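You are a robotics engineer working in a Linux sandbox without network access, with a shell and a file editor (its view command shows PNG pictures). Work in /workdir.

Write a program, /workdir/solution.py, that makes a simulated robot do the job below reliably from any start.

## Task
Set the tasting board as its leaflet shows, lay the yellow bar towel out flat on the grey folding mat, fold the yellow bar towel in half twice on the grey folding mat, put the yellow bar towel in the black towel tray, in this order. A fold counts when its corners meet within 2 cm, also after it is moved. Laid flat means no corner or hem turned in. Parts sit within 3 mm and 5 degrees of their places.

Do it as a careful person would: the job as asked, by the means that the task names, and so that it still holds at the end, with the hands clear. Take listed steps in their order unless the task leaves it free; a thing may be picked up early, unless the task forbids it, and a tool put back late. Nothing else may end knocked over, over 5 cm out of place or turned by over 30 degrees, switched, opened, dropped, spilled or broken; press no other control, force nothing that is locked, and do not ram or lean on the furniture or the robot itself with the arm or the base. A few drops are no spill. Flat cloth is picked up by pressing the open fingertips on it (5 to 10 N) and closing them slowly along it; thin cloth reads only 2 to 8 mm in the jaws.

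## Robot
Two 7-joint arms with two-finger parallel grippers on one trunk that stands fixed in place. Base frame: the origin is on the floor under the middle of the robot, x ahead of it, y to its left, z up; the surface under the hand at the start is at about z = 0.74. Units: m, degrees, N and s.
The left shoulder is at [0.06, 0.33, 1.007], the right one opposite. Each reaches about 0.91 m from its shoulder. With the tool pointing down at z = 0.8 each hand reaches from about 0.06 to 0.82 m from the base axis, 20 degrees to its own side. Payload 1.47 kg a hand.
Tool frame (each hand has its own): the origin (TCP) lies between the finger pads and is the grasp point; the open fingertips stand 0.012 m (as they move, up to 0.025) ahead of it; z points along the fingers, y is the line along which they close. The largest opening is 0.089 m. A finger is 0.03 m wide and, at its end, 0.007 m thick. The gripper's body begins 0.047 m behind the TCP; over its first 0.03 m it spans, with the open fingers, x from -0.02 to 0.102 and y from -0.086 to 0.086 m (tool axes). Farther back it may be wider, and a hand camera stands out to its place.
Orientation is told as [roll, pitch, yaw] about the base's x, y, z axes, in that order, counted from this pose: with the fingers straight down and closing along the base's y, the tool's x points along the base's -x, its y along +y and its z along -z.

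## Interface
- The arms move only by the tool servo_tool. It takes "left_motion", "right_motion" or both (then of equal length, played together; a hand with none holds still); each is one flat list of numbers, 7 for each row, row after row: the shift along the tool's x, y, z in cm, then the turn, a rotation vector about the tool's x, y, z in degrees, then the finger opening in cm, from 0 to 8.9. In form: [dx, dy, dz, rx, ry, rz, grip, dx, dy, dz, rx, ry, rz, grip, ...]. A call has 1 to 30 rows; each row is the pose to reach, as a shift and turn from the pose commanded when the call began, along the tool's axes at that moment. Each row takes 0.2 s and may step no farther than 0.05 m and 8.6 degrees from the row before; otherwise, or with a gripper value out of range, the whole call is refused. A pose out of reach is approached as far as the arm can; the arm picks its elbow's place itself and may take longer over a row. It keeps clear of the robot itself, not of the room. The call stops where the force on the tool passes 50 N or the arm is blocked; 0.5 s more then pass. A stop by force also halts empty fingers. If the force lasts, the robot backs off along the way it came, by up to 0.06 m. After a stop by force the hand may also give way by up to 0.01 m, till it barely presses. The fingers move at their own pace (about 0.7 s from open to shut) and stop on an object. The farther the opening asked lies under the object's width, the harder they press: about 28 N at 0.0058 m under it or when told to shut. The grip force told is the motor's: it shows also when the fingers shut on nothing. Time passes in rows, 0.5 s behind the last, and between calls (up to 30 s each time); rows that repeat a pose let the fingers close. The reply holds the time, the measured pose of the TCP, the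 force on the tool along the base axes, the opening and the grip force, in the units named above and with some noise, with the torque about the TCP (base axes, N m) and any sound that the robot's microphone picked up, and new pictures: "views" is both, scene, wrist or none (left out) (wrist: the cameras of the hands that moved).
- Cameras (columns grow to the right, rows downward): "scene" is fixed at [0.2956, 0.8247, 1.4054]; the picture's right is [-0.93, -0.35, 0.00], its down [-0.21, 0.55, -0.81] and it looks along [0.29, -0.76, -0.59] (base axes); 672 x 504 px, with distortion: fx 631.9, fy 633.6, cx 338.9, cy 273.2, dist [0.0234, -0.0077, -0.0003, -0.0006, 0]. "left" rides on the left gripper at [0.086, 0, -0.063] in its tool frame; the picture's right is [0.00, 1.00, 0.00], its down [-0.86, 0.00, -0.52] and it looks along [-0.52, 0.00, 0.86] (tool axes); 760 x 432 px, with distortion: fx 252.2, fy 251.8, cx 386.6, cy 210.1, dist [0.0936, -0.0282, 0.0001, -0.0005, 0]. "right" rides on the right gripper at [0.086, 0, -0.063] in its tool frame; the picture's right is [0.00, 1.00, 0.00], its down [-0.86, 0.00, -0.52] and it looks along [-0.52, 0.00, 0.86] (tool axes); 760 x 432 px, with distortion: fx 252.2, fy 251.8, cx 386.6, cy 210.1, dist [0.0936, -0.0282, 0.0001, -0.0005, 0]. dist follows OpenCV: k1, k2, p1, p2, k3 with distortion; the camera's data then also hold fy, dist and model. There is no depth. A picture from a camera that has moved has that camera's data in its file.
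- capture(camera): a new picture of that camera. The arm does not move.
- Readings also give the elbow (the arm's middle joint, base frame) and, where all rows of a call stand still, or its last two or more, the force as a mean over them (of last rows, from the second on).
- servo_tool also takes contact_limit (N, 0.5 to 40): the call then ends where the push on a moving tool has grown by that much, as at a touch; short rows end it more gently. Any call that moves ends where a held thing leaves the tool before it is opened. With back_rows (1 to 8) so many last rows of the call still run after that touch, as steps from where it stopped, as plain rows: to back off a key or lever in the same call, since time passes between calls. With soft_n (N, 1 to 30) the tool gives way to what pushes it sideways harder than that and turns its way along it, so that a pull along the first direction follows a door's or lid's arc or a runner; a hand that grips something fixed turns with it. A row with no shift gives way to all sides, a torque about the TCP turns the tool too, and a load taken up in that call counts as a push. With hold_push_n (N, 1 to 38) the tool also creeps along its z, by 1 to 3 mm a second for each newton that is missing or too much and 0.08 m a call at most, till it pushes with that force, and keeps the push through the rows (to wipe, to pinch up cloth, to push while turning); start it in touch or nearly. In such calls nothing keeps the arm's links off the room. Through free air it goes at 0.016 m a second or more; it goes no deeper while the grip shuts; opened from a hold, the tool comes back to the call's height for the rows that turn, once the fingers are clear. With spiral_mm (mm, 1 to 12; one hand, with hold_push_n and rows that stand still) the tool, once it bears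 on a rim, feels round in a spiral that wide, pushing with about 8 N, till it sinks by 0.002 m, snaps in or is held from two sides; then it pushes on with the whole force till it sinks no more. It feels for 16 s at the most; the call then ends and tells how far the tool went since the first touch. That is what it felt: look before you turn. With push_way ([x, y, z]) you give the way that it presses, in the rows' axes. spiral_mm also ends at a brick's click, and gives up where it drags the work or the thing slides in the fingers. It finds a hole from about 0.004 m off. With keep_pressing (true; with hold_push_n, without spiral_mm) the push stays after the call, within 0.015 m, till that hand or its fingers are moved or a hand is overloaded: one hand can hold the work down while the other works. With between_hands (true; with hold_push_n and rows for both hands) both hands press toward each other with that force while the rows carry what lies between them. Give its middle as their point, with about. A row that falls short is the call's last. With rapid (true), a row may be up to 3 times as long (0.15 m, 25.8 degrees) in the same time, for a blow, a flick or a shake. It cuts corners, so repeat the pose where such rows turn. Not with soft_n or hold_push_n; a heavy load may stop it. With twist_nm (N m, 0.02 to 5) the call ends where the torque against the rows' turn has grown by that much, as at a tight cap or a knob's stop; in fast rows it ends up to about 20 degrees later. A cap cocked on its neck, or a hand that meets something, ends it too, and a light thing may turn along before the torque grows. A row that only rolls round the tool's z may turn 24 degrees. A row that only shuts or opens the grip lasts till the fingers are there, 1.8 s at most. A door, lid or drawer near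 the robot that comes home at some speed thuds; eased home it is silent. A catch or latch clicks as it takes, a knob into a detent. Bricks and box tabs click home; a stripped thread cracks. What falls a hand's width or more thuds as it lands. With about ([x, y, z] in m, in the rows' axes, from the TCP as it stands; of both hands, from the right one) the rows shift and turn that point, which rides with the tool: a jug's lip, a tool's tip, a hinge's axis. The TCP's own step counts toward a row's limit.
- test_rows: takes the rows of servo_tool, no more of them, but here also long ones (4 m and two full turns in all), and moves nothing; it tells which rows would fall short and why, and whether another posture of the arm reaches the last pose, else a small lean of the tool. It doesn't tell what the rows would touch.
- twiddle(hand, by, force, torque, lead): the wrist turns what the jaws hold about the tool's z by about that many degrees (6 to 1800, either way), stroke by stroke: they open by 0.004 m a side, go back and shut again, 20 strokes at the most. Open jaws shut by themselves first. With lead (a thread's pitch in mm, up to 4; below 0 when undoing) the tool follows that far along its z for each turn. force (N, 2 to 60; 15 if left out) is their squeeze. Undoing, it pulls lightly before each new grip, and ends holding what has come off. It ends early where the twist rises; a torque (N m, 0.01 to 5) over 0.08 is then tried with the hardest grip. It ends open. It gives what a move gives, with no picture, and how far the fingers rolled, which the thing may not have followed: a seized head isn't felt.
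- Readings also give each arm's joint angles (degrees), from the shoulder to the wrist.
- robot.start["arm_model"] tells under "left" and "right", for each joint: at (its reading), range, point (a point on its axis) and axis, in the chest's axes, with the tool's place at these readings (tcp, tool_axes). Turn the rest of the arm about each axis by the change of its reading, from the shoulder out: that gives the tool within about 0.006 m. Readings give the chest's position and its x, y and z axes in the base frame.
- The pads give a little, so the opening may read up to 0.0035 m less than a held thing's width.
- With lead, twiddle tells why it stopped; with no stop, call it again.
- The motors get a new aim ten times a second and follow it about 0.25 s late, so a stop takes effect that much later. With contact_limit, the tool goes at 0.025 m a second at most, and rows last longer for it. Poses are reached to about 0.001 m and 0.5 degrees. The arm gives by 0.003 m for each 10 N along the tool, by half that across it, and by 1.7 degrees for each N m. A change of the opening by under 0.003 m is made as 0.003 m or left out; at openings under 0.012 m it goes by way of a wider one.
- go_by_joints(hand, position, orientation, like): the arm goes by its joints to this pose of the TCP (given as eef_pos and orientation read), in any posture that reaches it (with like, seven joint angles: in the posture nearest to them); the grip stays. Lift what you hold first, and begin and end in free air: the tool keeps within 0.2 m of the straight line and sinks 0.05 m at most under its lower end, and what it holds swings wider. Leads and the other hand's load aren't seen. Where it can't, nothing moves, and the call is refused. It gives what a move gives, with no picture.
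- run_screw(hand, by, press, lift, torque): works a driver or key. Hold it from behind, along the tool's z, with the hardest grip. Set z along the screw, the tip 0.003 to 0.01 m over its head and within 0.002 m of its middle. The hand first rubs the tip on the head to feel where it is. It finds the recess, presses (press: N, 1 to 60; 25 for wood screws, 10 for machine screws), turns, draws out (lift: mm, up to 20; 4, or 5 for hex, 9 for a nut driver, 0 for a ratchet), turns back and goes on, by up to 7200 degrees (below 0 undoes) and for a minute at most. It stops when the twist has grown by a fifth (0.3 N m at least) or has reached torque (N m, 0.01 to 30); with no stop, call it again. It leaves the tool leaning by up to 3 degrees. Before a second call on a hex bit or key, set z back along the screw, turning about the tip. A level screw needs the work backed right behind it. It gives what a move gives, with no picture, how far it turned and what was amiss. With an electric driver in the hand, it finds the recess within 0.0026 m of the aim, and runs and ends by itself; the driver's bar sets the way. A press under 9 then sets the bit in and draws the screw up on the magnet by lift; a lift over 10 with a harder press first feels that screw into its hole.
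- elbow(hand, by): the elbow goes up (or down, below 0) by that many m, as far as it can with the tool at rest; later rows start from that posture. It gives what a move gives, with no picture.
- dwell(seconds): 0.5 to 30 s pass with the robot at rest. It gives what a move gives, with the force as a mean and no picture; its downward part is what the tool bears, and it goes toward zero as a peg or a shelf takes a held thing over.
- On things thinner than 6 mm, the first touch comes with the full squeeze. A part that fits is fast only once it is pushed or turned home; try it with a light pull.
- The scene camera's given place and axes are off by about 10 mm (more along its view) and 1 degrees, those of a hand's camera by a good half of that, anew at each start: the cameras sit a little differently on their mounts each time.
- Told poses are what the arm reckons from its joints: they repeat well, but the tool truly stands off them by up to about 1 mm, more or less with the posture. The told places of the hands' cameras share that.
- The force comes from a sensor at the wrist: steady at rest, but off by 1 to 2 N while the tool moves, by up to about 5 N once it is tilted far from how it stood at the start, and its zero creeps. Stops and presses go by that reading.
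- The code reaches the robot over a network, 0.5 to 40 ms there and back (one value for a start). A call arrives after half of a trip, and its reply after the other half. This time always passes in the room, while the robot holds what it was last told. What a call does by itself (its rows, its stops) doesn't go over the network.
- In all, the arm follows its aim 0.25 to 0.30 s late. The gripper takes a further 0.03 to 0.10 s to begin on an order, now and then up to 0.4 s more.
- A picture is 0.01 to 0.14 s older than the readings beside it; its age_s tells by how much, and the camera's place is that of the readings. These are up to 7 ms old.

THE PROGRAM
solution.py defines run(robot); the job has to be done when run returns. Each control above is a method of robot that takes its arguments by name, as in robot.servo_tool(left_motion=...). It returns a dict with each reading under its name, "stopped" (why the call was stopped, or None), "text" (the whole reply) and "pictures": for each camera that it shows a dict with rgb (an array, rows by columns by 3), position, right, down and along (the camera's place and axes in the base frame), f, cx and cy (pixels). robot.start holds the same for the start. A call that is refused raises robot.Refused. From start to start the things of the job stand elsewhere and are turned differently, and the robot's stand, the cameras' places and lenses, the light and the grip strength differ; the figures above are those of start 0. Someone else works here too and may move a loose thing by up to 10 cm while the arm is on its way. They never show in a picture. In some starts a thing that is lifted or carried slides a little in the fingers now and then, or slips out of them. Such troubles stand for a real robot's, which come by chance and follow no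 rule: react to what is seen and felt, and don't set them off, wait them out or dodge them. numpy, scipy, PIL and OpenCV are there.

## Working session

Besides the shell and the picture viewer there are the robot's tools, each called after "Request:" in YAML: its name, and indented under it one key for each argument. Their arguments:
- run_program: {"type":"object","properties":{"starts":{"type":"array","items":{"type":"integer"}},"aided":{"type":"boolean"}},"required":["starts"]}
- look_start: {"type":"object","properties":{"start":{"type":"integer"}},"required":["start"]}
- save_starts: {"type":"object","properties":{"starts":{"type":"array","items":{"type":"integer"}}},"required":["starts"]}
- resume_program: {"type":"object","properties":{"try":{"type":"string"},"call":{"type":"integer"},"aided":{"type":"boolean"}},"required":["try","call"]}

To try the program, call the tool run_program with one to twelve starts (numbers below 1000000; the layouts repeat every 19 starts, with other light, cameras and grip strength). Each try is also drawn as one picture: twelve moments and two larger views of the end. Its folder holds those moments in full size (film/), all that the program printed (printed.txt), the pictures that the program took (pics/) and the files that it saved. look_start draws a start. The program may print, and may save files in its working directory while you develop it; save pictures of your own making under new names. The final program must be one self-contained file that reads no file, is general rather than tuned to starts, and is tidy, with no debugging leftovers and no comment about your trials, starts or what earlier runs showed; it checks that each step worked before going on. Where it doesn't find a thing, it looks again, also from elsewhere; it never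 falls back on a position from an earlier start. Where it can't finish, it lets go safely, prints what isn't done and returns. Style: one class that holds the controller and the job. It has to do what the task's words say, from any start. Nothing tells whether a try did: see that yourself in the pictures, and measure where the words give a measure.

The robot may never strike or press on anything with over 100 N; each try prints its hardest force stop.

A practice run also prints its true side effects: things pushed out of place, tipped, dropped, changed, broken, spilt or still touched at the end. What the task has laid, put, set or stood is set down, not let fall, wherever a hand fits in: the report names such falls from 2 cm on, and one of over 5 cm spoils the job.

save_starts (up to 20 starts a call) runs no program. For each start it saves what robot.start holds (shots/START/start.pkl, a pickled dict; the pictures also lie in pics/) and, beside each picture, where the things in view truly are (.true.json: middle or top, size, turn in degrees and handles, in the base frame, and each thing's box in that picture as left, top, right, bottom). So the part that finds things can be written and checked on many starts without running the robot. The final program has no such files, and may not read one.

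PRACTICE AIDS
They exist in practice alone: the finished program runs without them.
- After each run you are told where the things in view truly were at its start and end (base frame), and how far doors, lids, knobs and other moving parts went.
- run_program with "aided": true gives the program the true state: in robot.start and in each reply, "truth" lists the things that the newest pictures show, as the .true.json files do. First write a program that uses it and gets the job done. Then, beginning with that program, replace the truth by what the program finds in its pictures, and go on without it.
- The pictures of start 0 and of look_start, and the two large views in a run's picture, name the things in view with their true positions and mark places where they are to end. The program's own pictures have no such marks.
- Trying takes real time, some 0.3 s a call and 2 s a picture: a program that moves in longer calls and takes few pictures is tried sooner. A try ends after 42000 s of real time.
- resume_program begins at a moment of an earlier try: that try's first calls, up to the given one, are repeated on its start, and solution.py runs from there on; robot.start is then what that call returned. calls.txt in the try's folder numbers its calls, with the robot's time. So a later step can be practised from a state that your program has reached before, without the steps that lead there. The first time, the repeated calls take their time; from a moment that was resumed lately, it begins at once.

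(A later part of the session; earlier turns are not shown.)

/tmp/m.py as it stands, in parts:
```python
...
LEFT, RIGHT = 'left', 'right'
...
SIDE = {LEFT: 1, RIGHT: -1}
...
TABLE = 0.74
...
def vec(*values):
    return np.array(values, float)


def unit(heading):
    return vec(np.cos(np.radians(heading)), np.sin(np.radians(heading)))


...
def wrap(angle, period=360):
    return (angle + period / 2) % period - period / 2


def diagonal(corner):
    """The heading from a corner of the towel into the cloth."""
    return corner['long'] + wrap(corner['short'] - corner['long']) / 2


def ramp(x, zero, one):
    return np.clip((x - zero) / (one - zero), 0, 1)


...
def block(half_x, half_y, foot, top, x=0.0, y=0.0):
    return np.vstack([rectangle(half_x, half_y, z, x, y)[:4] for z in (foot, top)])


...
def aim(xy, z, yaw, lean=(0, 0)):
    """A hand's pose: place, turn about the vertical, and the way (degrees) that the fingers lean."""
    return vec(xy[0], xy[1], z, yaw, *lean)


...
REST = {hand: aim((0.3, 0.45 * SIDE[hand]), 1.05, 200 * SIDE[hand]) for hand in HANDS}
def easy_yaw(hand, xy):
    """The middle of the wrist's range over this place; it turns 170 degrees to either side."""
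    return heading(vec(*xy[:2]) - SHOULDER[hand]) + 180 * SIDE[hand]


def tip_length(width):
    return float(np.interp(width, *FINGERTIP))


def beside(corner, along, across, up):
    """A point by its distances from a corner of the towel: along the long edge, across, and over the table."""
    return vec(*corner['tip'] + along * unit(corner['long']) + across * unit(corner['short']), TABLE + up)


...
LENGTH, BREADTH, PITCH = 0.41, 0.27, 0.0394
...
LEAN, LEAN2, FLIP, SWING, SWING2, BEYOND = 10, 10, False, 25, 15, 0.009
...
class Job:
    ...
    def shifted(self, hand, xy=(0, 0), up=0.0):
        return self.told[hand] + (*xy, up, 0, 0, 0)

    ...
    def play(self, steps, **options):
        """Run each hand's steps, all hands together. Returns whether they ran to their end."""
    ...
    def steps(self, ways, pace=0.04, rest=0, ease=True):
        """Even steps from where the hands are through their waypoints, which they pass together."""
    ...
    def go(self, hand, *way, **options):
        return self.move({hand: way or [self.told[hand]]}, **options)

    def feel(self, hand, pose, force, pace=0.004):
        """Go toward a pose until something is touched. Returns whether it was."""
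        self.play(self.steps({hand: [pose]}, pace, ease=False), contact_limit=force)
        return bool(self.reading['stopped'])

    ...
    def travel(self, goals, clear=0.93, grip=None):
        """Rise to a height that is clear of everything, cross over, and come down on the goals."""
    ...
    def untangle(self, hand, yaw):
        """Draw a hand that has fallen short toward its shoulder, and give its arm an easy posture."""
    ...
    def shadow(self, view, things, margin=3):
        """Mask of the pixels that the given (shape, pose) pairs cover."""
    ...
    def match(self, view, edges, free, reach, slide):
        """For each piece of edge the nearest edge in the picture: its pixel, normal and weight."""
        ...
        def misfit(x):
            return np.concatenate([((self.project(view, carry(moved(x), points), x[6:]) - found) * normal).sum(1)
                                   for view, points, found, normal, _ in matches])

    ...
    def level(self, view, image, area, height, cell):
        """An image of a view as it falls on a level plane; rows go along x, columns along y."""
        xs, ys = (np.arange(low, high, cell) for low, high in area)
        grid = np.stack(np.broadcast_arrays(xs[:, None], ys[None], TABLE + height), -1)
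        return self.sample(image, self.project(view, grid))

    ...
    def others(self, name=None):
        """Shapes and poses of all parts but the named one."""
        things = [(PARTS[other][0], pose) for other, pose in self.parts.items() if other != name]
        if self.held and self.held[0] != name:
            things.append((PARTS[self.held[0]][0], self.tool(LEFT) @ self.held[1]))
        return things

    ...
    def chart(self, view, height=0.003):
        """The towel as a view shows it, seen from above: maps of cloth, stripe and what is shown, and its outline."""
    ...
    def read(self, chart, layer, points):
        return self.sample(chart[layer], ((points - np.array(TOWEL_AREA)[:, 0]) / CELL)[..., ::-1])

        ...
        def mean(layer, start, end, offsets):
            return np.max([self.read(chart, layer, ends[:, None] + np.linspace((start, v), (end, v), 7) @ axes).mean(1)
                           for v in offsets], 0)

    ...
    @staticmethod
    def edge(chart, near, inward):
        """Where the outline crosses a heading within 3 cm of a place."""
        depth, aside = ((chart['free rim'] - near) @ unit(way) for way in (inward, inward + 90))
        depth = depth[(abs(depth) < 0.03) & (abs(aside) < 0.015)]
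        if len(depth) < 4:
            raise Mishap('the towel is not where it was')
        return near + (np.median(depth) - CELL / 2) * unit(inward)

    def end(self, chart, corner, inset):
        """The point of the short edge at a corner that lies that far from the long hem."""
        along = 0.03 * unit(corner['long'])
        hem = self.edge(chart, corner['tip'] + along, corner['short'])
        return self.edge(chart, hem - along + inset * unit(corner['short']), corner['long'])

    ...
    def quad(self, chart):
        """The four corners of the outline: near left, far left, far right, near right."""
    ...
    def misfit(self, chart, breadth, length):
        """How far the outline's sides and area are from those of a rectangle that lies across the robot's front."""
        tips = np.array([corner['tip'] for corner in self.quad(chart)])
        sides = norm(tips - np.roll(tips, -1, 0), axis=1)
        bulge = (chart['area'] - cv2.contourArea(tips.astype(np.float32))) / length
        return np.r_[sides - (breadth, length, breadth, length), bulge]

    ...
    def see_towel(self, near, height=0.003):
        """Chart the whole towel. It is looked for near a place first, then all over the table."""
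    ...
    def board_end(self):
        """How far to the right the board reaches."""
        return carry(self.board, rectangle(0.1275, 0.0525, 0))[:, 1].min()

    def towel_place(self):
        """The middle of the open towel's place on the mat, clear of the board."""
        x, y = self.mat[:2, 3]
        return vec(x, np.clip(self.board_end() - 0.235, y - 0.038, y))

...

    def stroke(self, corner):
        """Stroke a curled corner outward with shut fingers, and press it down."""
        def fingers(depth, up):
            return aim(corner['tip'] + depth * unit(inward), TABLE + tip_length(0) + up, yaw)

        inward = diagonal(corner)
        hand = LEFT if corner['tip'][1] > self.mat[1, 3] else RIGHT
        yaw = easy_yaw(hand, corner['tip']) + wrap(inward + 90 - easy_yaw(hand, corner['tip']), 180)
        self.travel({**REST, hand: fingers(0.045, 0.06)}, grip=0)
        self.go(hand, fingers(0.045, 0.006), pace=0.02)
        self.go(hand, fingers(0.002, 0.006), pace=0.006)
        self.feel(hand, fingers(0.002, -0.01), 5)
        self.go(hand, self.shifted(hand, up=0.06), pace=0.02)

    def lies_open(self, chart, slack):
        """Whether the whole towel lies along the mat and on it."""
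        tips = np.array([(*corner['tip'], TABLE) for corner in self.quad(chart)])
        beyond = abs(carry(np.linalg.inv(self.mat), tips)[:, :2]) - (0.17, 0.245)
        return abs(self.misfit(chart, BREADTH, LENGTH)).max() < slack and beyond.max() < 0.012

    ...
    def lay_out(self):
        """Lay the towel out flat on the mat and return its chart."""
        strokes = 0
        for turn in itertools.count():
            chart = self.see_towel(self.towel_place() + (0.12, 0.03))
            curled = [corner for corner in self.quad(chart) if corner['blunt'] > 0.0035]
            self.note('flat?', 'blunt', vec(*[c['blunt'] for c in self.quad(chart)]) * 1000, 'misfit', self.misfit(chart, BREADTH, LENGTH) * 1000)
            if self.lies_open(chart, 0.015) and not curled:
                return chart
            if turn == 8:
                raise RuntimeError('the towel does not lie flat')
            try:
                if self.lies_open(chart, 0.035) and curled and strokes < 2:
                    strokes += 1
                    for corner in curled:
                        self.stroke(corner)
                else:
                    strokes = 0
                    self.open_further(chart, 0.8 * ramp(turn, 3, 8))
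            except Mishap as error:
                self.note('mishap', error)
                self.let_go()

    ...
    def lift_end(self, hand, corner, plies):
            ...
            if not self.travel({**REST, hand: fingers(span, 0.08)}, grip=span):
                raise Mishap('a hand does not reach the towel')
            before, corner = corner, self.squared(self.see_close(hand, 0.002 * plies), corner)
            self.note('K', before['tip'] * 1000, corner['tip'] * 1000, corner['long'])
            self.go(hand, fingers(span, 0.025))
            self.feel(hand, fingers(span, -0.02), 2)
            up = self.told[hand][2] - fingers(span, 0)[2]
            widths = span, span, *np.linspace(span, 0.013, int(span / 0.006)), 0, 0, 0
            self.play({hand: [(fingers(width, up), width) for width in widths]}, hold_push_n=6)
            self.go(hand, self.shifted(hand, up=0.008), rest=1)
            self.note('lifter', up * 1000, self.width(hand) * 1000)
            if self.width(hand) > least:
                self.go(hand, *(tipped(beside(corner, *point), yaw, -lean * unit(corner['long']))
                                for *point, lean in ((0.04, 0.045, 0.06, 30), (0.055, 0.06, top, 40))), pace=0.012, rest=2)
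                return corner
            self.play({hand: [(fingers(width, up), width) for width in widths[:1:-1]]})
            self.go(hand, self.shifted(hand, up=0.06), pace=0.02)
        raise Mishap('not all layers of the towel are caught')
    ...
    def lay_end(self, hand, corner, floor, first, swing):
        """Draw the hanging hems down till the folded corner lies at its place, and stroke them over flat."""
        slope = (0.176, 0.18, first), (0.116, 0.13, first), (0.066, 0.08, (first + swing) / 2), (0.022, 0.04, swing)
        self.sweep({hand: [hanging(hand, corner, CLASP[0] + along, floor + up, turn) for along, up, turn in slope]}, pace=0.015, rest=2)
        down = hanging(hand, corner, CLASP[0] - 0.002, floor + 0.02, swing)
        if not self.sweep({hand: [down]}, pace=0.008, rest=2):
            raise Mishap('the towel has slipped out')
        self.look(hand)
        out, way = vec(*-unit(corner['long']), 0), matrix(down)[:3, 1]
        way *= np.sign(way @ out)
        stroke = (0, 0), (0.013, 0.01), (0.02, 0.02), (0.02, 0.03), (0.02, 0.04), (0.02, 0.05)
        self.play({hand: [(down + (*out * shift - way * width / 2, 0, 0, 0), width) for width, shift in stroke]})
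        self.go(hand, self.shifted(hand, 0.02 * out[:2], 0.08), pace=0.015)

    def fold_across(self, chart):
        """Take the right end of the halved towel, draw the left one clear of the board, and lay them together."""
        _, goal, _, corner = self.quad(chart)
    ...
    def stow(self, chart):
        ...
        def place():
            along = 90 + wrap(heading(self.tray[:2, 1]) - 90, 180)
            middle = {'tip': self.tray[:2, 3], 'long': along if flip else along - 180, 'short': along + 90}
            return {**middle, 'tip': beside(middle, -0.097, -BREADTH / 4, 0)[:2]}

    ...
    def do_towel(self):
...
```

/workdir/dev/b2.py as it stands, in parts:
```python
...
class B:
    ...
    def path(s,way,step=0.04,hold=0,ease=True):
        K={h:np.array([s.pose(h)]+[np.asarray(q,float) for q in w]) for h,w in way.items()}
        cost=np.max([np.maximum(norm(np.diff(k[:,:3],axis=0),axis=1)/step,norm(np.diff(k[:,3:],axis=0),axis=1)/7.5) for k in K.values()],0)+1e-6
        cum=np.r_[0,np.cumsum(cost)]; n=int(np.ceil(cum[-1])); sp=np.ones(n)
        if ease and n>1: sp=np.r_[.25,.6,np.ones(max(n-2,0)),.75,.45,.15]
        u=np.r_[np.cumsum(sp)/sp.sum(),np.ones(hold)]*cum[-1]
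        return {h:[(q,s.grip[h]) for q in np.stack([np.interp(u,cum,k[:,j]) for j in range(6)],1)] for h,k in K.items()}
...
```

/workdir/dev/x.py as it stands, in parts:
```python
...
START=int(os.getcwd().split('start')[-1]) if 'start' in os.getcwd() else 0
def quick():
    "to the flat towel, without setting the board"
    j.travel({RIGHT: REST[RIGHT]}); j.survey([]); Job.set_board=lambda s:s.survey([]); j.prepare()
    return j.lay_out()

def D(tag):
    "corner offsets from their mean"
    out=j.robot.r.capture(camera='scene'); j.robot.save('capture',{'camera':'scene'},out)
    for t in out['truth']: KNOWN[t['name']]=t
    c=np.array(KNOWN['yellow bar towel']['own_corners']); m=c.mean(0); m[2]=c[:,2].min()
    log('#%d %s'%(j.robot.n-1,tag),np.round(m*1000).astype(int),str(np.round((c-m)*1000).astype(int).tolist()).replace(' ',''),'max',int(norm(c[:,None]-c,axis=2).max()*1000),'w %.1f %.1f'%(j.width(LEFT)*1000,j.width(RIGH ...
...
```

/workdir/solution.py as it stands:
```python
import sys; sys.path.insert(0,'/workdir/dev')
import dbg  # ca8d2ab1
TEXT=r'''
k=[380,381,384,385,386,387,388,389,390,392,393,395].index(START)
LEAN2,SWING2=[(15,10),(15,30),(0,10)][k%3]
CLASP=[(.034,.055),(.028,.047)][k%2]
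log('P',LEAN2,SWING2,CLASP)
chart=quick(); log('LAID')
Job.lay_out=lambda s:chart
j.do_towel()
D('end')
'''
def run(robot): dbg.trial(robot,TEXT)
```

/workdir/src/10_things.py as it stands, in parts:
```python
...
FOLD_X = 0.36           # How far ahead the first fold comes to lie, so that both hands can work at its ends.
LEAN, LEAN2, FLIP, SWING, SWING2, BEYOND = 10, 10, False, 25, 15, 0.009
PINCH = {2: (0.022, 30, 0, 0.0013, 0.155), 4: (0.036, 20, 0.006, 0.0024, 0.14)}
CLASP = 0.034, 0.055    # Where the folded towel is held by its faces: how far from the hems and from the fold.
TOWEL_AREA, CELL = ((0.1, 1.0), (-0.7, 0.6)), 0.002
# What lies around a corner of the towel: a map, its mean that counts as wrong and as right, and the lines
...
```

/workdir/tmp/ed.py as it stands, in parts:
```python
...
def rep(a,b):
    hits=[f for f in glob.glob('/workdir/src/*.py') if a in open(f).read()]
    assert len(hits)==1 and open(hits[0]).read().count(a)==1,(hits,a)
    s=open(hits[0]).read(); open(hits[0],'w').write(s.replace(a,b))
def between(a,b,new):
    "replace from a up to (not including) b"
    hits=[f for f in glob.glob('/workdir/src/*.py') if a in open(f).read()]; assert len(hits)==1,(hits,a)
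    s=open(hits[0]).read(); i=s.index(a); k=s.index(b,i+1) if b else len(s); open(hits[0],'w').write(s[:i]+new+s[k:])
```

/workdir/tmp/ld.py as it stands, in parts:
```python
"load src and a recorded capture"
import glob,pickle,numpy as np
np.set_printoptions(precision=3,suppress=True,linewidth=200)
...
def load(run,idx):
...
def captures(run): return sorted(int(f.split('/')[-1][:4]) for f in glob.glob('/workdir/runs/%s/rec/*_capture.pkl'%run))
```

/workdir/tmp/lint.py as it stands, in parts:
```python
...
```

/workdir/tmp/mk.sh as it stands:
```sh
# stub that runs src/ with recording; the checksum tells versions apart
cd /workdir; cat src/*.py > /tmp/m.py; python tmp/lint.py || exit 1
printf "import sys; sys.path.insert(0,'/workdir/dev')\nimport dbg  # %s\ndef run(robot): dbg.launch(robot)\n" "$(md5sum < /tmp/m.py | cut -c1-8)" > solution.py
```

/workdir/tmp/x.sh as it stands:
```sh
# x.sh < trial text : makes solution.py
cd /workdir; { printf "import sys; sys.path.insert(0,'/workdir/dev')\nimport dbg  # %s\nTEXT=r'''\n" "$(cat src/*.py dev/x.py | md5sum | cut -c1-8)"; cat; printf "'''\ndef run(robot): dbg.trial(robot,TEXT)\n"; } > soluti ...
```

View /workdir/tmp/a.png

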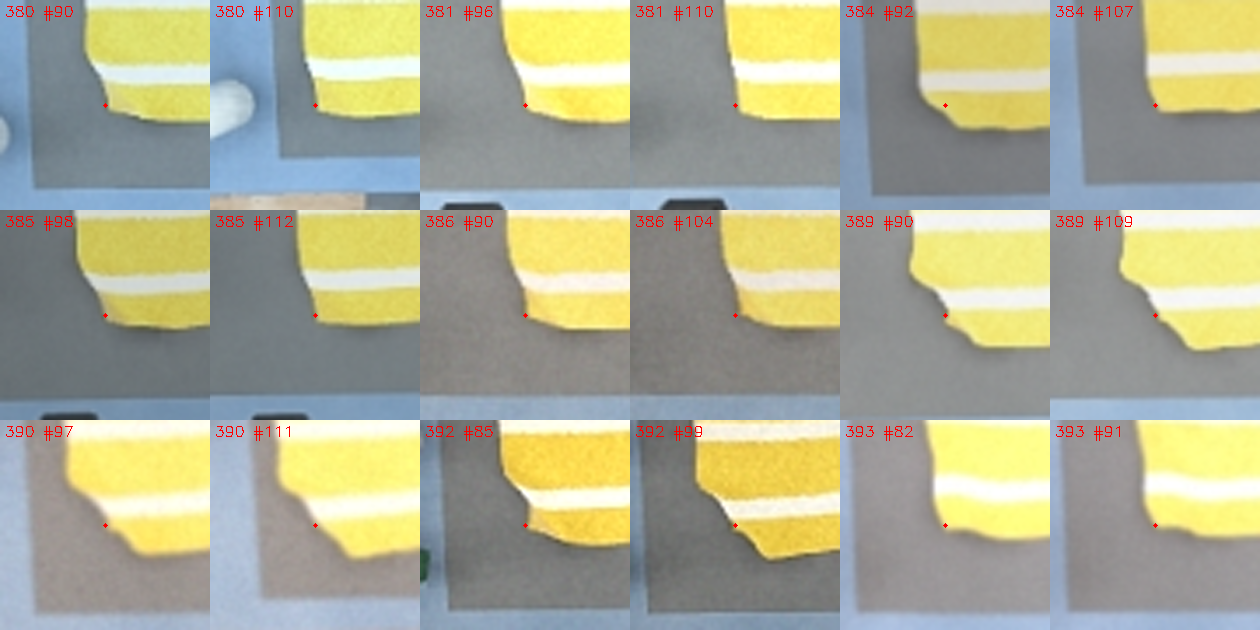

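```bash
cd /workdir && sed -n 1,75p src/30_see.py; cat > tmp/t1.py <<'E'
import sys; sys.path.insert(0,'tmp')
from ld import *
j,v,o=load('090_start393',116)
im=o['pictures']['left']['rgb']; print(im[60,380:560:8])
print(v['image'].shape,v['image'].dtype,v['image'][60,380:560:16])
E
python tmp/t1.py
```

```text
    # ------------------------------------------------------------------ pictures

    def look(self, camera):
        return self.view(self.robot.capture(camera=camera)['pictures'][camera], camera)

    def view(self, picture, camera):
        """A picture with its camera's data, colour maps and the hand that took it."""
        view = dict(picture, camera=camera, tool=self.tool(camera), width=self.width(camera))
        view['axes'] = np.array([picture['right'], picture['down'], picture['along']])
        view['image'] = cv2.GaussianBlur(picture['rgb'].astype(np.float32), (0, 0), 0.7)
        hue, sat, value = cv2.split(cv2.cvtColor(view['image'] / 255, cv2.COLOR_RGB2HSV))
        hue -= 8 * ramp(value, 0.92, 1) * (hue < 36)    # Glare turns orange toward yellow.
        for name, (middle, spread, least) in HUES.items():
            view[name] = ramp(abs(wrap(hue - middle)), 1.5 * spread, spread) * ramp(sat, least / 2, least)
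        view['white'] = ramp(sat, 0.24, 0.12) * ramp(value, 0.2, 0.35)
        weakest = view['image'].min(2)
        view['pale'] = view['white'] * ramp(weakest / np.percentile(weakest, 99.8), 0.4, 0.9)
        red, _, blue = cv2.split(view['image'])
        cool = (blue - red) / (blue + red + 30)
        view['blue'] = ramp(cool - np.percentile(cool, 90), -0.11, -0.05)
        view['dark'] = ramp(value / np.percentile(value, 70), 0.9, 0.4)
        slopes = [cv2.Sobel(view['image'], -1, *way) for way in ((1, 0), (0, 1))]
        view['edge'] = ramp(norm(np.dstack(slopes), axis=2) / 8, 3, 15)
        view['free'] = ~self.shadow(view, [(self.fingers(view['width']), view['tool'])])
        return view

    @staticmethod
    def fingers(width):
        tip = tip_length(width)
        return {'solids': [np.array([(x, side * (width / 2 + y), tip - back)
                                     for back, thick in ((0, 0.007), (0.04, 0.02), (0.075, 0.04))
                                     for x in (-0.015, 0.015) for y in (0, thick)]) for side in (1, -1)]}

    def project(self, view, points, mount=None):
        """Pixels of points of the base frame; mount is the camera's offset from its told place."""
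        mount = self.mount[view['camera']] if mount is None else mount
        seen = (np.asarray(points) - view['position']) @ view['axes'].T - mount[3:]
        seen = seen @ cv2.Rodrigues(mount[:3])[0]
        depth = np.maximum(seen[..., 2], 1e-3)
        x, y = seen[..., 0] / depth, seen[..., 1] / depth
        k1, k2, p1, p2, _ = view['dist']
        r2 = np.minimum(x * x + y * y, 3.2)
        gain = 1 + k1 * r2 + k2 * r2 * r2
        return np.stack([view['f'] * (x * gain + 2 * p1 * x * y + p2 * (r2 + 2 * x * x)) + view['cx'],
                         view['fy'] * (y * gain + p1 * (r2 + 2 * y * y) + 2 * p2 * x * y) + view['cy']], -1)

    @staticmethod
    def sample(image, pixels):
        pixels = np.atleast_2d(pixels).astype(np.float32)
        flat = pixels.ndim == 2
        values = cv2.remap(image.astype(np.float32, copy=False), pixels[None] if flat else pixels,
                           None, cv2.INTER_LINEAR)
        return values[0] if flat else values

    def shadow(self, view, things, margin=3):
        """Mask of the pixels that the given (shape, pose) pairs cover."""
        mask = np.zeros(view['rgb'].shape[:2], np.uint8)
        for shape, pose in things:
            for solid in shape['solids']:
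                pixels = np.clip(self.project(view, carry(pose, solid)), -5000, 5000)
                cv2.fillConvexPoly(mask, cv2.convexHull(pixels.round().astype(np.int32)), 1)
        return cv2.dilate(mask, np.ones((2 * margin + 1,) * 2, np.uint8)) > 0

    def outline(self, view, shape, pose):
        """Short pieces (start, end; own frame) of the edges that a shape shows in a view."""
        def pieces(line):
            counts = np.ceil(norm(np.diff(line, axis=0), axis=1) / shape['step'] + 1e-9).astype(int)
            marks = np.r_[0, np.cumsum(counts)]
            cuts = np.stack([np.interp(np.arange(marks[-1] + 1), marks, column) for column in line.T], 1)
            return np.stack([cuts[:-1], cuts[1:]], 1)

        def outside(edges, covers):
            for j in covers:
                corners = pixels[j][hulls[j]]
                sides = np.roll(corners, -1, 0) - corners
[[255 255 252]
 [255 255 242]
 [248 229 141]
 [255 237 123]
 [255 245 133]
 [255 255 151]
 [253 252 146]
 [255 254 157]
 [251 251 157]
 [255 255 164]
 [255 255 255]
 [251 253 251]
 [255 255 255]
 [255 253 196]
 [255 255 194]
 [253 252 206]
 [255 255 203]
 [252 253 217]
 [253 255 207]
 [252 253 210]
 [253 255 217]
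 [255 255 255]
 [255 255 255]]
(432, 760, 3) float32 [[254.794 254.817 249.963]
 [249.712 230.505 144.606]
 [254.665 242.581 130.597]
 [253.213 252.095 147.154]
 [252.784 253.203 160.023]
 [254.818 254.806 254.474]
 [254.592 254.736 254.42 ]
 [254.987 254.595 194.673]
 [254.514 254.353 202.718]
 [254.066 254.977 208.518]
 [253.783 254.685 217.403]
 [254.261 254.589 254.453]]
```

```bash
cd /workdir && cat > tmp/t1.py <<'E'
import sys; sys.path.insert(0,'tmp')
from ld import *
j,view,o=load('090_start393',116); self=j; height=.004
def blur(image, size): return cv2.GaussianBlur(image.astype(np.float32), (0, 0), size / CELL)
things = self.others() + [({'solids': [block(0.13, 0.055, 0, 0.024)]}, self.board)]
shown = self.level(view, view['free'] & ~self.shadow(view, things, 0), TOWEL_AREA, height, CELL) > 0.99
im=self.level(view, view['image'], TOWEL_AREA, height, CELL); red, green, blue = cv2.split(im)
tint = blur((1.8 * green - 0.8 * red - blue) / (red + green + 20), 0.001) * (red > 0.9 * green) * shown
yellow = ramp(tint / np.maximum(ndimage.maximum_filter(blur(tint, 0.003), 21), 0.11), 0.25, 0.75)
core = ndimage.binary_opening(yellow > 0.9, iterations=2)
near = blur(core, 0.008)
light = np.minimum(*(colour * near / (blur(colour * core, 0.008) + 1e-3) for colour in (red, green)))
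stripe = ramp(light, 0.8, 0.96) * (1 - yellow) * (near > 0.03) * shown
labels, count = ndimage.label(ndimage.binary_closing(yellow + stripe > 0.5, iterations=2))
inside = ndimage.binary_erosion(labels, iterations=3) & (stripe > 0.8)
print([ndimage.sum(part, labels, range(1, count + 1)) * CELL ** 2 for part in (core, 6 * inside)])
s=np.s_[100:230,120:260]
cv2.imwrite('tmp/a.png',cv2.resize(np.hstack([im[s][...,::-1]]+[np.dstack([x[s]*255.]*3) for x in (shown,yellow,stripe)]).astype(np.uint8),None,fx=2.2,fy=2.2))
E
python tmp/t1.py
```

```text
[array([0.002, 0.   , 0.   , 0.   , 0.   , 0.   , 0.   ]), array([0.005, 0.   , 0.   , 0.002, 0.   , 0.   , 0.   ])]
```

View /workdir/tmp/a.png

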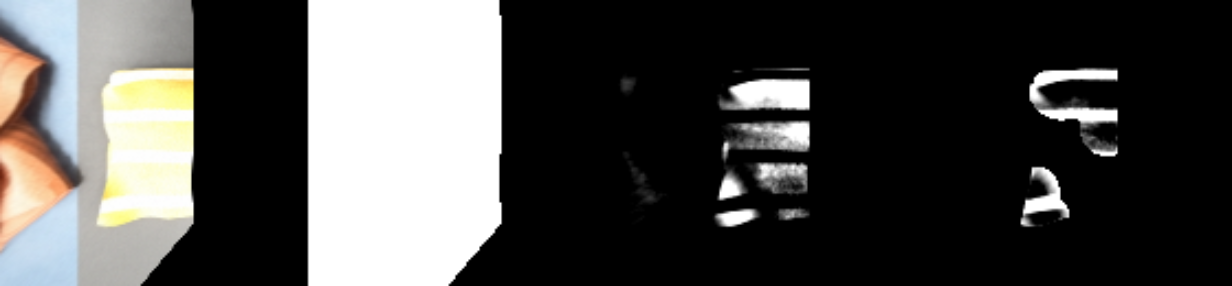

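```bash
cd /workdir && cp -r src src_bak_090 && cat tmp/ed.py && cat > tmp/e.py <<'E'
from ed import *
rep("""        tint = blur((1.8 * green - 0.8 * red - blue) / (red + green + 20), 0.001) * (red > 0.9 * green) * shown
""","""        tint = (1.8 * green - 0.8 * red - blue) / (red + green + 20) * (1 + GLARE * ramp(green, 243, 254))  # Glare pales it.
        tint = blur(tint, 0.001) * (red > 0.9 * green) * shown
""")
rep("TOWEL_AREA, CELL =","GLARE = 1.5\nTOWEL_AREA, CELL =")
E
cd tmp && python e.py; cd ..; cat > tmp/t2.py <<'E'
import sys; sys.path.insert(0,'tmp')
import ld; from ld import *
from multiprocessing import Pool
def one(a):
    run,i=a
    try: j,v,o=load(run,i)
    except Exception as e: return None
    if j.board is None or j.tray is None or v['camera']=='scene': return None
    r=[]
    for g in (0,1.5):
        ld.GLARE=g; c=j.chart(v); r.append(c['cloth'] if c else np.zeros((450,650),bool))
    return run,i,int(r[0].sum()),int(r[1].sum()),int((r[0]^r[1]).sum())
runs=[d.split('/')[-1] for p in ('090','049','044') for d in sorted(glob.glob('/workdir/runs/%s*'%p))]
A=[(r,i) for r in runs for i in captures(r)]
R=[x for x in Pool(8).map(one,A) if x]
print(len(R)); 
for x in sorted(R,key=lambda x:-x[4])[:14]: print(x)
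E
nproc; time python tmp/t2.py
```

```text
import glob
def rep(a,b):
    hits=[f for f in glob.glob('/workdir/src/*.py') if a in open(f).read()]
    assert len(hits)==1 and open(hits[0]).read().count(a)==1,(hits,a)
    s=open(hits[0]).read(); open(hits[0],'w').write(s.replace(a,b))
def between(a,b,new):
    "replace from a up to (not including) b"
    hits=[f for f in glob.glob('/workdir/src/*.py') if a in open(f).read()]; assert len(hits)==1,(hits,a)
    s=open(hits[0]).read(); i=s.index(a); k=s.index(b,i+1) if b else len(s); open(hits[0],'w').write(s[:i]+new+s[k:])
2
922
('044_start309', 352, 27802, 0, 27802)
('090_start390', 200, 39540, 50029, 10491)
('090_start385', 185, 0, 7050, 7050)
('090_start393', 116, 0, 2469, 2469)
('044_start310', 294, 6563, 5486, 1237)
('049_start327', 139, 7480, 6650, 890)
('044_start304', 333, 26866, 25979, 887)
('044_start313', 276, 7992, 7238, 776)
('049_start337', 20, 8972, 8208, 764)
('044_start304', 258, 26898, 26137, 761)
('049_start333', 195, 7919, 7214, 735)
('044_start304', 291, 26882, 26179, 703)
('090_start390', 154, 27696, 26998, 698)
('090_start388', 144, 27733, 27062, 671)
real	1m33.309s
user	2m38.320s
sys	0m24.697s
```

```bash
cd /workdir && cat > tmp/t3.py <<'E'
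import sys; sys.path.insert(0,'tmp')
import ld; from ld import *
rows=[]
for a in sys.argv[1:]:
    run,i=a.split(':'); j,v,o=load(run,int(i)); im=j.level(v,v['image'],TOWEL_AREA,.003,CELL)[...,::-1].astype(np.uint8).copy()
    for g,col in ((0,(255,0,0)),(1.5,(0,0,255))):
        ld.GLARE=g; c=j.chart(v)
        if c: im[c['cloth']&~ndimage.binary_erosion(c['cloth'])]=col
    rows.append(im[20:400,80:480])
cv2.imwrite('tmp/a.png',np.hstack(rows))
E
python tmp/t3.py 044_start309:352 090_start390:200 044_start310:294 044_start304:333
```

```text
(no output)
```

View /workdir/tmp/a.png

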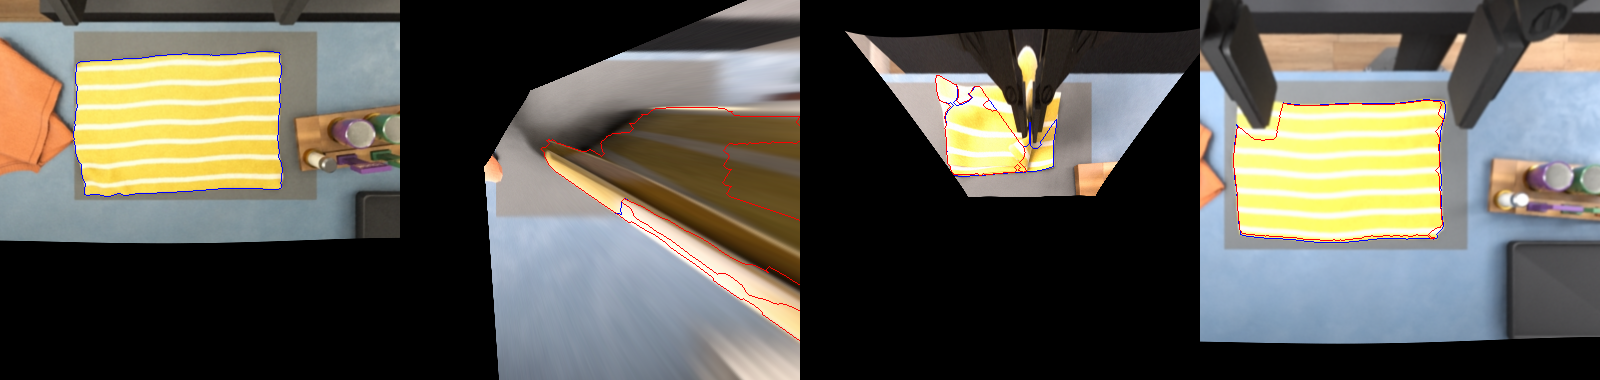

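```bash
cd /workdir && cat > tmp/e.py <<'E'
from ed import *
rep("""        tint = (1.8 * green - 0.8 * red - blue) / (red + green + 20) * (1 + GLARE * ramp(green, 243, 254))  # Glare pales it.
        tint = blur(tint, 0.001) * (red > 0.9 * green) * shown
""","""        tint = blur((1.8 * green - 0.8 * red - blue) / (red + green + 20), 0.001) * (red > 0.9 * green) * shown
""")
rep("""        core = ndimage.binary_opening(yellow > 0.9, iterations=2)
""","""        glare = (np.minimum(red, green) > 250) & (yellow > 0.3) & (GLARE > 0)
        core = ndimage.binary_opening((yellow > 0.9) | glare, iterations=2)
""")
E
cd tmp && python e.py; cd ..; python tmp/t2.py; python tmp/t3.py 044_start309:352 090_start393:116 044_start310:294 044_start304:333
```

```text
922
('090_start385', 185, 0, 7309, 7309)
('090_start393', 116, 0, 2725, 2725)
('044_start310', 302, 3674, 4640, 980)
('049_start329', 139, 6692, 7086, 394)
('090_start380', 129, 2558, 2926, 368)
('090_start384', 166, 37537, 37895, 358)
('049_start326', 141, 7327, 7674, 347)
('090_start384', 184, 10987, 11320, 333)
('044_start310', 294, 6563, 6883, 320)
('090_start384', 172, 48125, 48406, 281)
('049_start341', 139, 5450, 5730, 280)
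('049_start326', 146, 5750, 6015, 265)
('049_start337', 131, 6372, 6627, 255)
('090_start385', 189, 11812, 12046, 234)
```

View /workdir/tmp/a.png

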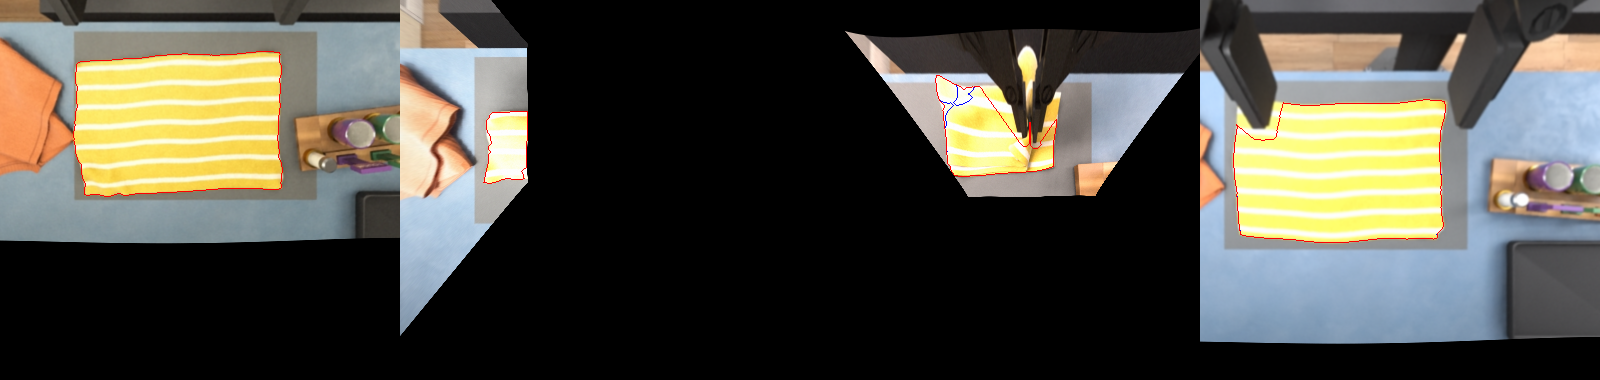

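```bash
cd /workdir && cat > tmp/e.py <<'E'
from ed import *
rep(" & (GLARE > 0)","")
rep("GLARE = 1.5\n","")
E
cd tmp && python e.py; cd ..; cat > tmp/t4.py <<'E'
import sys,re,json; sys.path.insert(0,'tmp')
from ld import *
for d in sorted(glob.glob('/workdir/runs/090*')+glob.glob('/workdir/runs/049*')+glob.glob('/workdir/runs/044*')):
    L=open(d+'/log.txt').read().split('\n'); g=[]; 
    for k,l in enumerate(L):
        if 'gather' in l: g.append(l.split()[-1])
        m=re.match(r'\s+t\d+ taut (0.3\d+)',l)
        if m:
            x=next((x for x in L[k:] if ' look ' in x and '[[' in x),None)
            if not x: break
            i=int(x.split()[0][1:]); c=np.array(json.loads(x.split()[3]))
            j=Job.__new__(Job); j.__dict__.update(pickle.load(open(d+'/rec/state_%04d.pkl'%i,'rb')))
            p=j.towel_place()*1000
            print(d[-12:],m[1],g[-2:],'place-mat %4.0f'%(p[1]-j.mat[1,3]*1000),'board %4.0f'%((j.board_end()-j.mat[1,3])*1000),'x',(c[:,0]-p[0]).round(),'y',(c[:,1]-p[1]).round(),'mean',(c.mean(0)[:2]-p).round()); break
E
python tmp/t4.py
```

```text
044_start304 0.38 ['[2.4]', '[2.8]'] place-mat    0 board  283 x [-127.  130.  138. -122.] y [ 200.  184. -207. -198.] mean [ 5. -5.]
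044_start308 0.368 ['[1.9]', '[2.6]'] place-mat    0 board  326 x [-132.  127.  142. -121.] y [-206. -198.  198.  197.] mean [ 4. -2.]
044_start309 0.323 ['[3.1]', '[2.3]'] place-mat  -38 board  196 x [-113.   39. -157.   67.] y [199.  52. -40.  85.] mean [-41.  74.]
044_start310 0.374 ['[2.0]', '[2.0]'] place-mat  -28 board  207 x [-137.  121.  146. -120.] y [-206. -211.  188.  196.] mean [ 2. -8.]
044_start313 0.368 ['[2.0]', '[2.8]'] place-mat  -16 board  219 x [-136.  119.  139. -126.] y [-204. -201.  196.  199.] mean [-1. -3.]
044_start314 0.368 ['[2.0]', '[2.7]'] place-mat    0 board  265 x [-137.  119.  139. -127.] y [-206. -204.  194.  194.] mean [-2. -6.]
049_start324 0.368 ['[2.1]', '[2.4]'] place-mat  -38 board  193 x [-135.  120.  140. -123.] y [-203. -201.  198.  196.] mean [ 1. -3.]
049_start325 0.374 ['[2.4]', '[2.9]'] place-mat  -21 board  214 x [-136.  122.  139. -127.] y [-205. -203.  196.  199.] mean [-1. -3.]
049_start326 0.374 ['[2.0]', '[2.8]'] place-mat    0 board  306 x [-135.  118.  138. -126.] y [-205. -197.  194.  200.] mean [-2. -2.]
049_start327 0.368 ['[1.9]', '[3.1]'] place-mat    0 board  325 x [-136.  118.  138. -123.] y [-205. -197.  193.  195.] mean [-1. -4.]
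049_start329 0.374 ['[1.9]', '[2.6]'] place-mat  -28 board  207 x [-136.  122.  143. -123.] y [-208. -211.  186.  194.] mean [  1. -10.]
049_start332 0.368 ['[2.0]', '[2.3]'] place-mat  -16 board  219 x [-137.  114.  140. -122.] y [-204. -195.  196.  196.] mean [-1. -1.]
049_start333 0.368 ['[2.2]', '[2.5]'] place-mat    0 board  265 x [-137.  123.  140. -121.] y [-204. -203.  196.  196.] mean [ 1. -4.]
049_start334 0.368 ['[2.0]', '[2.9]'] place-mat    0 board  259 x [-135.  120.  137. -125.] y [-206. -200.  195.  194.] mean [-0. -5.]
049_start337 0.368 ['[2.1]', '[2.3]'] place-mat   -6 board  229 x [-136.  121.  140. -122.] y [-204. -202.  197.  196.] mean [ 1. -4.]
049_start339 0.351 ['[2.7]', '[2.4]'] place-mat    0 board  344 x [-119.   52. -213. -110.] y [ 192.   29. -106.  104.] mean [-98.  55.]
049_start340 0.368 ['[2.0]', '[2.6]'] place-mat    0 board  273 x [-134.  122.  137. -127.] y [-207. -202.  194.  197.] mean [-1. -4.]
049_start341 0.38 ['[2.4]', '[2.7]'] place-mat    0 board  298 x [-131.  126.  139. -126.] y [-205. -195.  203.  203.] mean [2. 2.]
090_start380 0.368 ['[1.9]', '[2.4]'] place-mat    0 board  283 x [-139.  119.  139. -128.] y [-199. -198.  201.  204.] mean [-2.  2.]
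090_start381 0.368 ['[2.0]', '[2.8]'] place-mat  -14 board  221 x [-136.  122.  139. -126.] y [-203. -204.  195.  197.] mean [-0. -4.]
090_start384 0.386 ['[1.7]', '[2.4]'] place-mat    0 board  325 x [-139.  116.  139. -124.] y [-193. -192.  207.  205.] mean [-2.  6.]
090_start385 0.386 ['[2.1]', '[2.8]'] place-mat  -37 board  198 x [-132.  124.  139. -127.] y [-195. -195.  205.  203.] mean [1. 5.]
090_start386 0.368 ['[1.9]', '[3.3]'] place-mat  -27 board  208 x [-138.  120.  136. -127.] y [-199. -197.  201.  201.] mean [-2.  1.]
090_start387 0.368 ['[2.0]', '[2.9]'] place-mat    0 board  301 x [-136.  119.  129. -132.] y [-205. -195.  199.  192.] mean [-5. -2.]
090_start388 0.374 ['[1.9]', '[1.9]'] place-mat  -38 board  148 x [-139.  119.  145. -121.] y [-207. -210.  183.  193.] mean [  1. -10.]
090_start389 0.368 ['[2.0]', '[2.6]'] place-mat  -16 board  219 x [-133.  120.  138. -119.] y [-208. -197.  196.  192.] mean [ 1. -4.]
090_start390 0.386 ['[2.2]', '[3.3]'] place-mat    0 board  265 x [-133.  128.  132. -126.] y [-196. -183.  216.  206.] mean [ 1. 11.]
090_start392 0.386 ['[2.4]', '[2.8]'] place-mat    0 board  318 x [-130.  125.  137. -125.] y [-203. -192.  207.  202.] mean [2. 3.]
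090_start393 0.368 ['[1.9]', '[1.9]'] place-mat    0 board  238 x [-135.  118.  142. -124.] y [-204. -199.  192.  194.] mean [ 0. -5.]
090_start395 0.38 ['[1.9]', '[2.3]'] place-mat  -38 board  171 x [-127.  125.  142. -125.] y [-201. -188.  205.  205.] mean [4. 5.]
```

```bash
cd /workdir && cat tmp/jt.py; python tmp/jt.py 090_start390 left 236 252; python tmp/jt.py 090_start392 left 216 229;  python tmp/jt.py 090_start380 right 152 162
```

```text
import sys,glob,pickle,numpy as np
d,hand,a,b=sys.argv[1],sys.argv[2],int(sys.argv[3]),int(sys.argv[4])
for f in sorted(glob.glob('/workdir/runs/%s*/rec/0*'%d))[a:b+1]:
    n,kw,o=pickle.load(open(f,'rb'))
    if n=='start': print([(j['range']) for j in o['arm_model'][hand]['joints']] if 'joints' in o['arm_model'][hand] else o['arm_model'][hand])
    if hand+'_motion' in kw or kw.get('hand')==hand: print(f[-19:-4],np.round(o[hand+'_eef_pos'],3),np.round(o[hand+'_orientation']),np.round(o[hand+'_joint angles']).astype(int),np.round(o[hand+'_elbow'],2))
0238_servo_tool [ 0.413 -0.069  1.058] [  12.   34. -168.] [  79   21  -22   80  157  -58 -103] [0.11 0.18 1.26]
0239_servo_tool [ 0.414 -0.07   1.06 ] [  12.   34. -168.] [  79   22  -22   79  157  -58 -104] [0.11 0.18 1.26]
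0240_servo_tool [0.659 0.256 1.06 ] [  12.   34. -173.] [ -10   27   24   68  170  -51 -164] [0.24 0.34 1.25]
0242_servo_tool [0.657 0.243 0.97 ] [  12.   35. -173.] [ -22   30   44   86  148  -37 -146] [0.24 0.36 1.24]
0243_servo_tool [0.67  0.403 0.802] [  30.   32. -164.] [ -58   67   70   88  126  -31 -158] [0.25 0.54 1.1 ]
0244_servo_tool [0.67  0.428 0.783] [  30.   31. -164.] [ -60   74   74   85  122  -35 -161] [0.24 0.55 1.07]
0246_servo_tool [0.67  0.468 0.785] [  30.   31. -164.] [ -62   79   78   77  122  -42 -169] [0.24 0.56 1.05]
0247_servo_tool [0.671 0.488 0.866] [  30.   31. -164.] [ -62   76   85   71  125  -52 -171] [0.24 0.56 1.07]
0248_servo_tool [0.67  0.489 0.892] [  16.   19. -170.] [ -34   78   93   29  108  -82 -176] [0.33 0.45 1.07]
0249_servo_tool [0.66  0.485 0.892] [  13.   16. -170.] [ -32   80  100   28   97  -87 -174] [0.33 0.44 1.07]
0250_servo_tool [0.571 0.354 1.   ] [   0.   25. -180.] [ -57   55  100   98  108  -76 -132] [0.23 0.5  1.18]
0252_servo_tool [0.3   0.449 1.051] [  -0.    0. -160.] [-108   47  125  120  143  -91 -133] [0.04 0.53 1.23]
0216_servo_tool [ 0.411 -0.104  1.06 ] [  12.   35. -166.] [ 72  29 -10  67 152 -66 -98] [0.13 0.15 1.24]
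0217_servo_tool [0.606 0.207 1.059] [  12.   34. -173.] [   3   15   12   84  176  -45 -162] [0.18 0.31 1.28]
0219_servo_tool [0.608 0.192 0.969] [  12.   34. -173.] [ -11   19   35   97  155  -33 -141] [0.2  0.33 1.27]
0220_servo_tool [0.628 0.359 0.802] [  30.   31. -163.] [ -59   52   63  105  133  -18 -151] [0.23 0.52 1.17]
0221_servo_tool [0.628 0.383 0.783] [  30.   31. -163.] [ -61   57   64  103  130  -19 -153] [0.23 0.53 1.15]
0223_servo_tool [0.628 0.424 0.786] [  30.   31. -164.] [ -67   65   70   98  127  -27 -159] [0.21 0.56 1.12]
0224_servo_tool [0.628 0.444 0.867] [  30.   31. -164.] [ -71   65   82   94  127  -40 -160] [0.2  0.57 1.12]
0225_servo_tool [0.628 0.444 0.918] [   5.    6. -172.] [ -24   71   72   28  119  -92 -170] [0.34 0.4  1.09]
0226_servo_tool [0.471 0.412 1.021] [  -0.   -0. -172.] [ -58   37   77   87  144  -85 -152] [0.2  0.46 1.23]
27_go_by_joints [0.472 0.412 1.02 ] [   0.    0. -180.] [-21 -12   9 120   2  71 -13] [0.06 0.32 1.3 ]
0228_servo_tool [0.523 0.303 1.   ] [ -0.  25. 180.] [-11 -19  14 139   5  35   0] [0.02 0.31 1.3 ]
0154_servo_tool [ 0.414 -0.189  0.8  ] [  12.   34. -176.] [-72 -31 122 143 132 -12 -78] [ 0.05 -0.15  1.24]
0155_servo_tool [ 0.416 -0.165  0.78 ] [  12.   34. -176.] [-76 -35 129 139 133 -12 -75] [ 0.05 -0.13  1.23]
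0157_servo_tool [ 0.418 -0.125  0.781] [  12.   34. -176.] [-84 -34 139 131 134 -19 -75] [ 0.07 -0.13  1.23]
0158_servo_tool [ 0.418 -0.105  0.862] [  12.   34. -176.] [-88 -21 142 125 139 -34 -89] [ 0.09 -0.18  1.26]
0159_servo_tool [ 0.418 -0.105  0.92 ] [   3.    6. -180.] [-140  -19  175  100  175  -58 -143] [ 0.18 -0.24  1.27]
0160_servo_tool [ 0.417 -0.106  0.92 ] [   3.    5. -180.] [-140  -20  175   99  176  -59 -143] [ 0.18 -0.24  1.26]
0161_servo_tool [ 0.33  -0.298  1.1  ] [   0.   25. -180.] [-113   39  155  125  146  -74 -130] [ 0.02 -0.48  1.26]
```

```bash
cd /workdir && cat > tmp/e.py <<'E'
from ed import *
between("    def stroke(self, corner):","    def lies_open",'''    def stroke(self, corner, under):
        """Smooth a curled corner outward with shut fingers. One that curls under is first rolled inward."""
        def fingers(depth, up):
            return aim(corner['tip'] + depth * unit(inward), TABLE + tip_length(0) + up, yaw)

        inward = diagonal(corner)
        hand = LEFT if corner['tip'][1] > self.mat[1, 3] else RIGHT
        yaw = easy_yaw(hand, corner['tip']) + wrap(inward + 90 - easy_yaw(hand, corner['tip']), 180)
        self.travel({**REST, hand: fingers(0.004 if under else 0.045, 0.06)}, grip=0)
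        if under:
            self.go(hand, fingers(0.004, 0.02), pace=0.02)
            self.feel(hand, fingers(0.025, -0.008), 2)
            up = self.told[hand][2] - fingers(0, 0)[2]
            self.play(self.steps({hand: [fingers(0.035, up), fingers(0.012 - corner['blunt'], up)]}, pace=0.005), hold_push_n=3)
        else:
            self.go(hand, fingers(0.045, 0.006), pace=0.02)
            self.go(hand, fingers(0.002, 0.006), pace=0.006)
            self.feel(hand, fingers(0.002, -0.01), 5)
        self.go(hand, self.shifted(hand, up=0.06), pace=0.02)

''')
between("        strokes = 0\n        for turn in itertools.count():","            if turn == 8:",'''        strokes = 0
        for turn in itertools.count():
            chart = self.see_towel(self.towel_place() + (0.12, 0.03))
            curled = {i: corner for i, corner in enumerate(self.quad(chart)) if corner['blunt'] > (0.006 if strokes else 0.0035)}
            self.note('flat?', 'blunt', vec(*[c['blunt'] for c in self.quad(chart)]) * 1000, 'misfit', self.misfit(chart, BREADTH, LENGTH) * 1000)
            if self.lies_open(chart, 0.018) and not curled:
                return chart
''')
rep("""                    for corner in curled:
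                        self.stroke(corner)
""","""                    for i, corner in curled.items():
                        self.stroke(corner, (i == 0) == (strokes == 1))
""")
rep("""    def edge(chart, near, inward):
        \"\"\"Where the outline crosses a heading within 3 cm of a place.\"\"\"
        depth, aside = ((chart['free rim'] - near) @ unit(way) for way in (inward, inward + 90))""",
"""    def edge(chart, near, inward, rim='free rim'):
        \"\"\"Where the outline crosses a heading within 3 cm of a place.\"\"\"
        depth, aside = ((chart[rim] - near) @ unit(way) for way in (inward, inward + 90))""")
rep("inset * unit(corner['short']), corner['long'])","inset * unit(corner['short']), corner['long'], 'rim')")
rep("LEAN, LEAN2, FLIP, SWING, SWING2, BEYOND = 10, 10, False, 25, 15, 0.009","LEAN, LEAN2, FLIP, SWING, SWING2, BEYOND, PRESS = 10, 15, False, 30, 30, 0.007, {2: 6, 4: 6}")
rep("for width in widths]}, hold_push_n=6)\n            self.go(hand, self.shifted(hand, up=0.008), rest=1)","for width in widths]}, hold_push_n=PRESS[plies])\n            self.go(hand, self.shifted(hand, up=0.008), rest=1)")
rep("beside(middle, -0.097, -BREADTH / 4, 0)","beside(middle, -0.097, 0.006 - BREADTH / 4, 0)")
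rep("""        self.go(hand, self.shifted(hand, 0.02 * out[:2], 0.08), pace=0.015)
""","""        self.go(hand, self.shifted(hand, 0.02 * out[:2], 0.08), pace=0.015)
        self.go(hand, self.shifted(hand, up=0.1))
        self.untangle(hand, 180 * SIDE[hand])
""")
E
cd tmp && python e.py; cd ..; cat runs/090_start380/solution.py | sed -n 3,30p; sh tmp/mk.sh
```

```text
TEXT=r'''
k=[380,381,384,385,386,387,388,389,390,392,393,395].index(START)
LEAN2,SWING2=[(15,10),(15,30),(0,10)][k%3]
CLASP=[(.034,.055),(.028,.047)][k%2]
log('P',LEAN2,SWING2,CLASP)
chart=quick(); log('LAID')
Job.lay_out=lambda s:chart
j.do_towel()
D('end')
'''
def run(robot): dbg.trial(robot,TEXT)
```

```bash
cd /workdir && sh tmp/x.sh <<'E'
k=[380,381,384,385,386,387,391,389,390,392,393,395].index(START)
PINCH[4]=([.048,.054,.06][k%3],20,.006,.0024,.14)
PRESS[4]=[6,10][k//3%2]
CLASP=[(.034,.055),(.028,.047)][k%2]
log('P',PINCH[4][0],PRESS[4],CLASP)
chart=quick(); log('LAID')
Job.lay_out=lambda s:chart
j.do_towel()
D('end')
E
```

```text
(no output)
```

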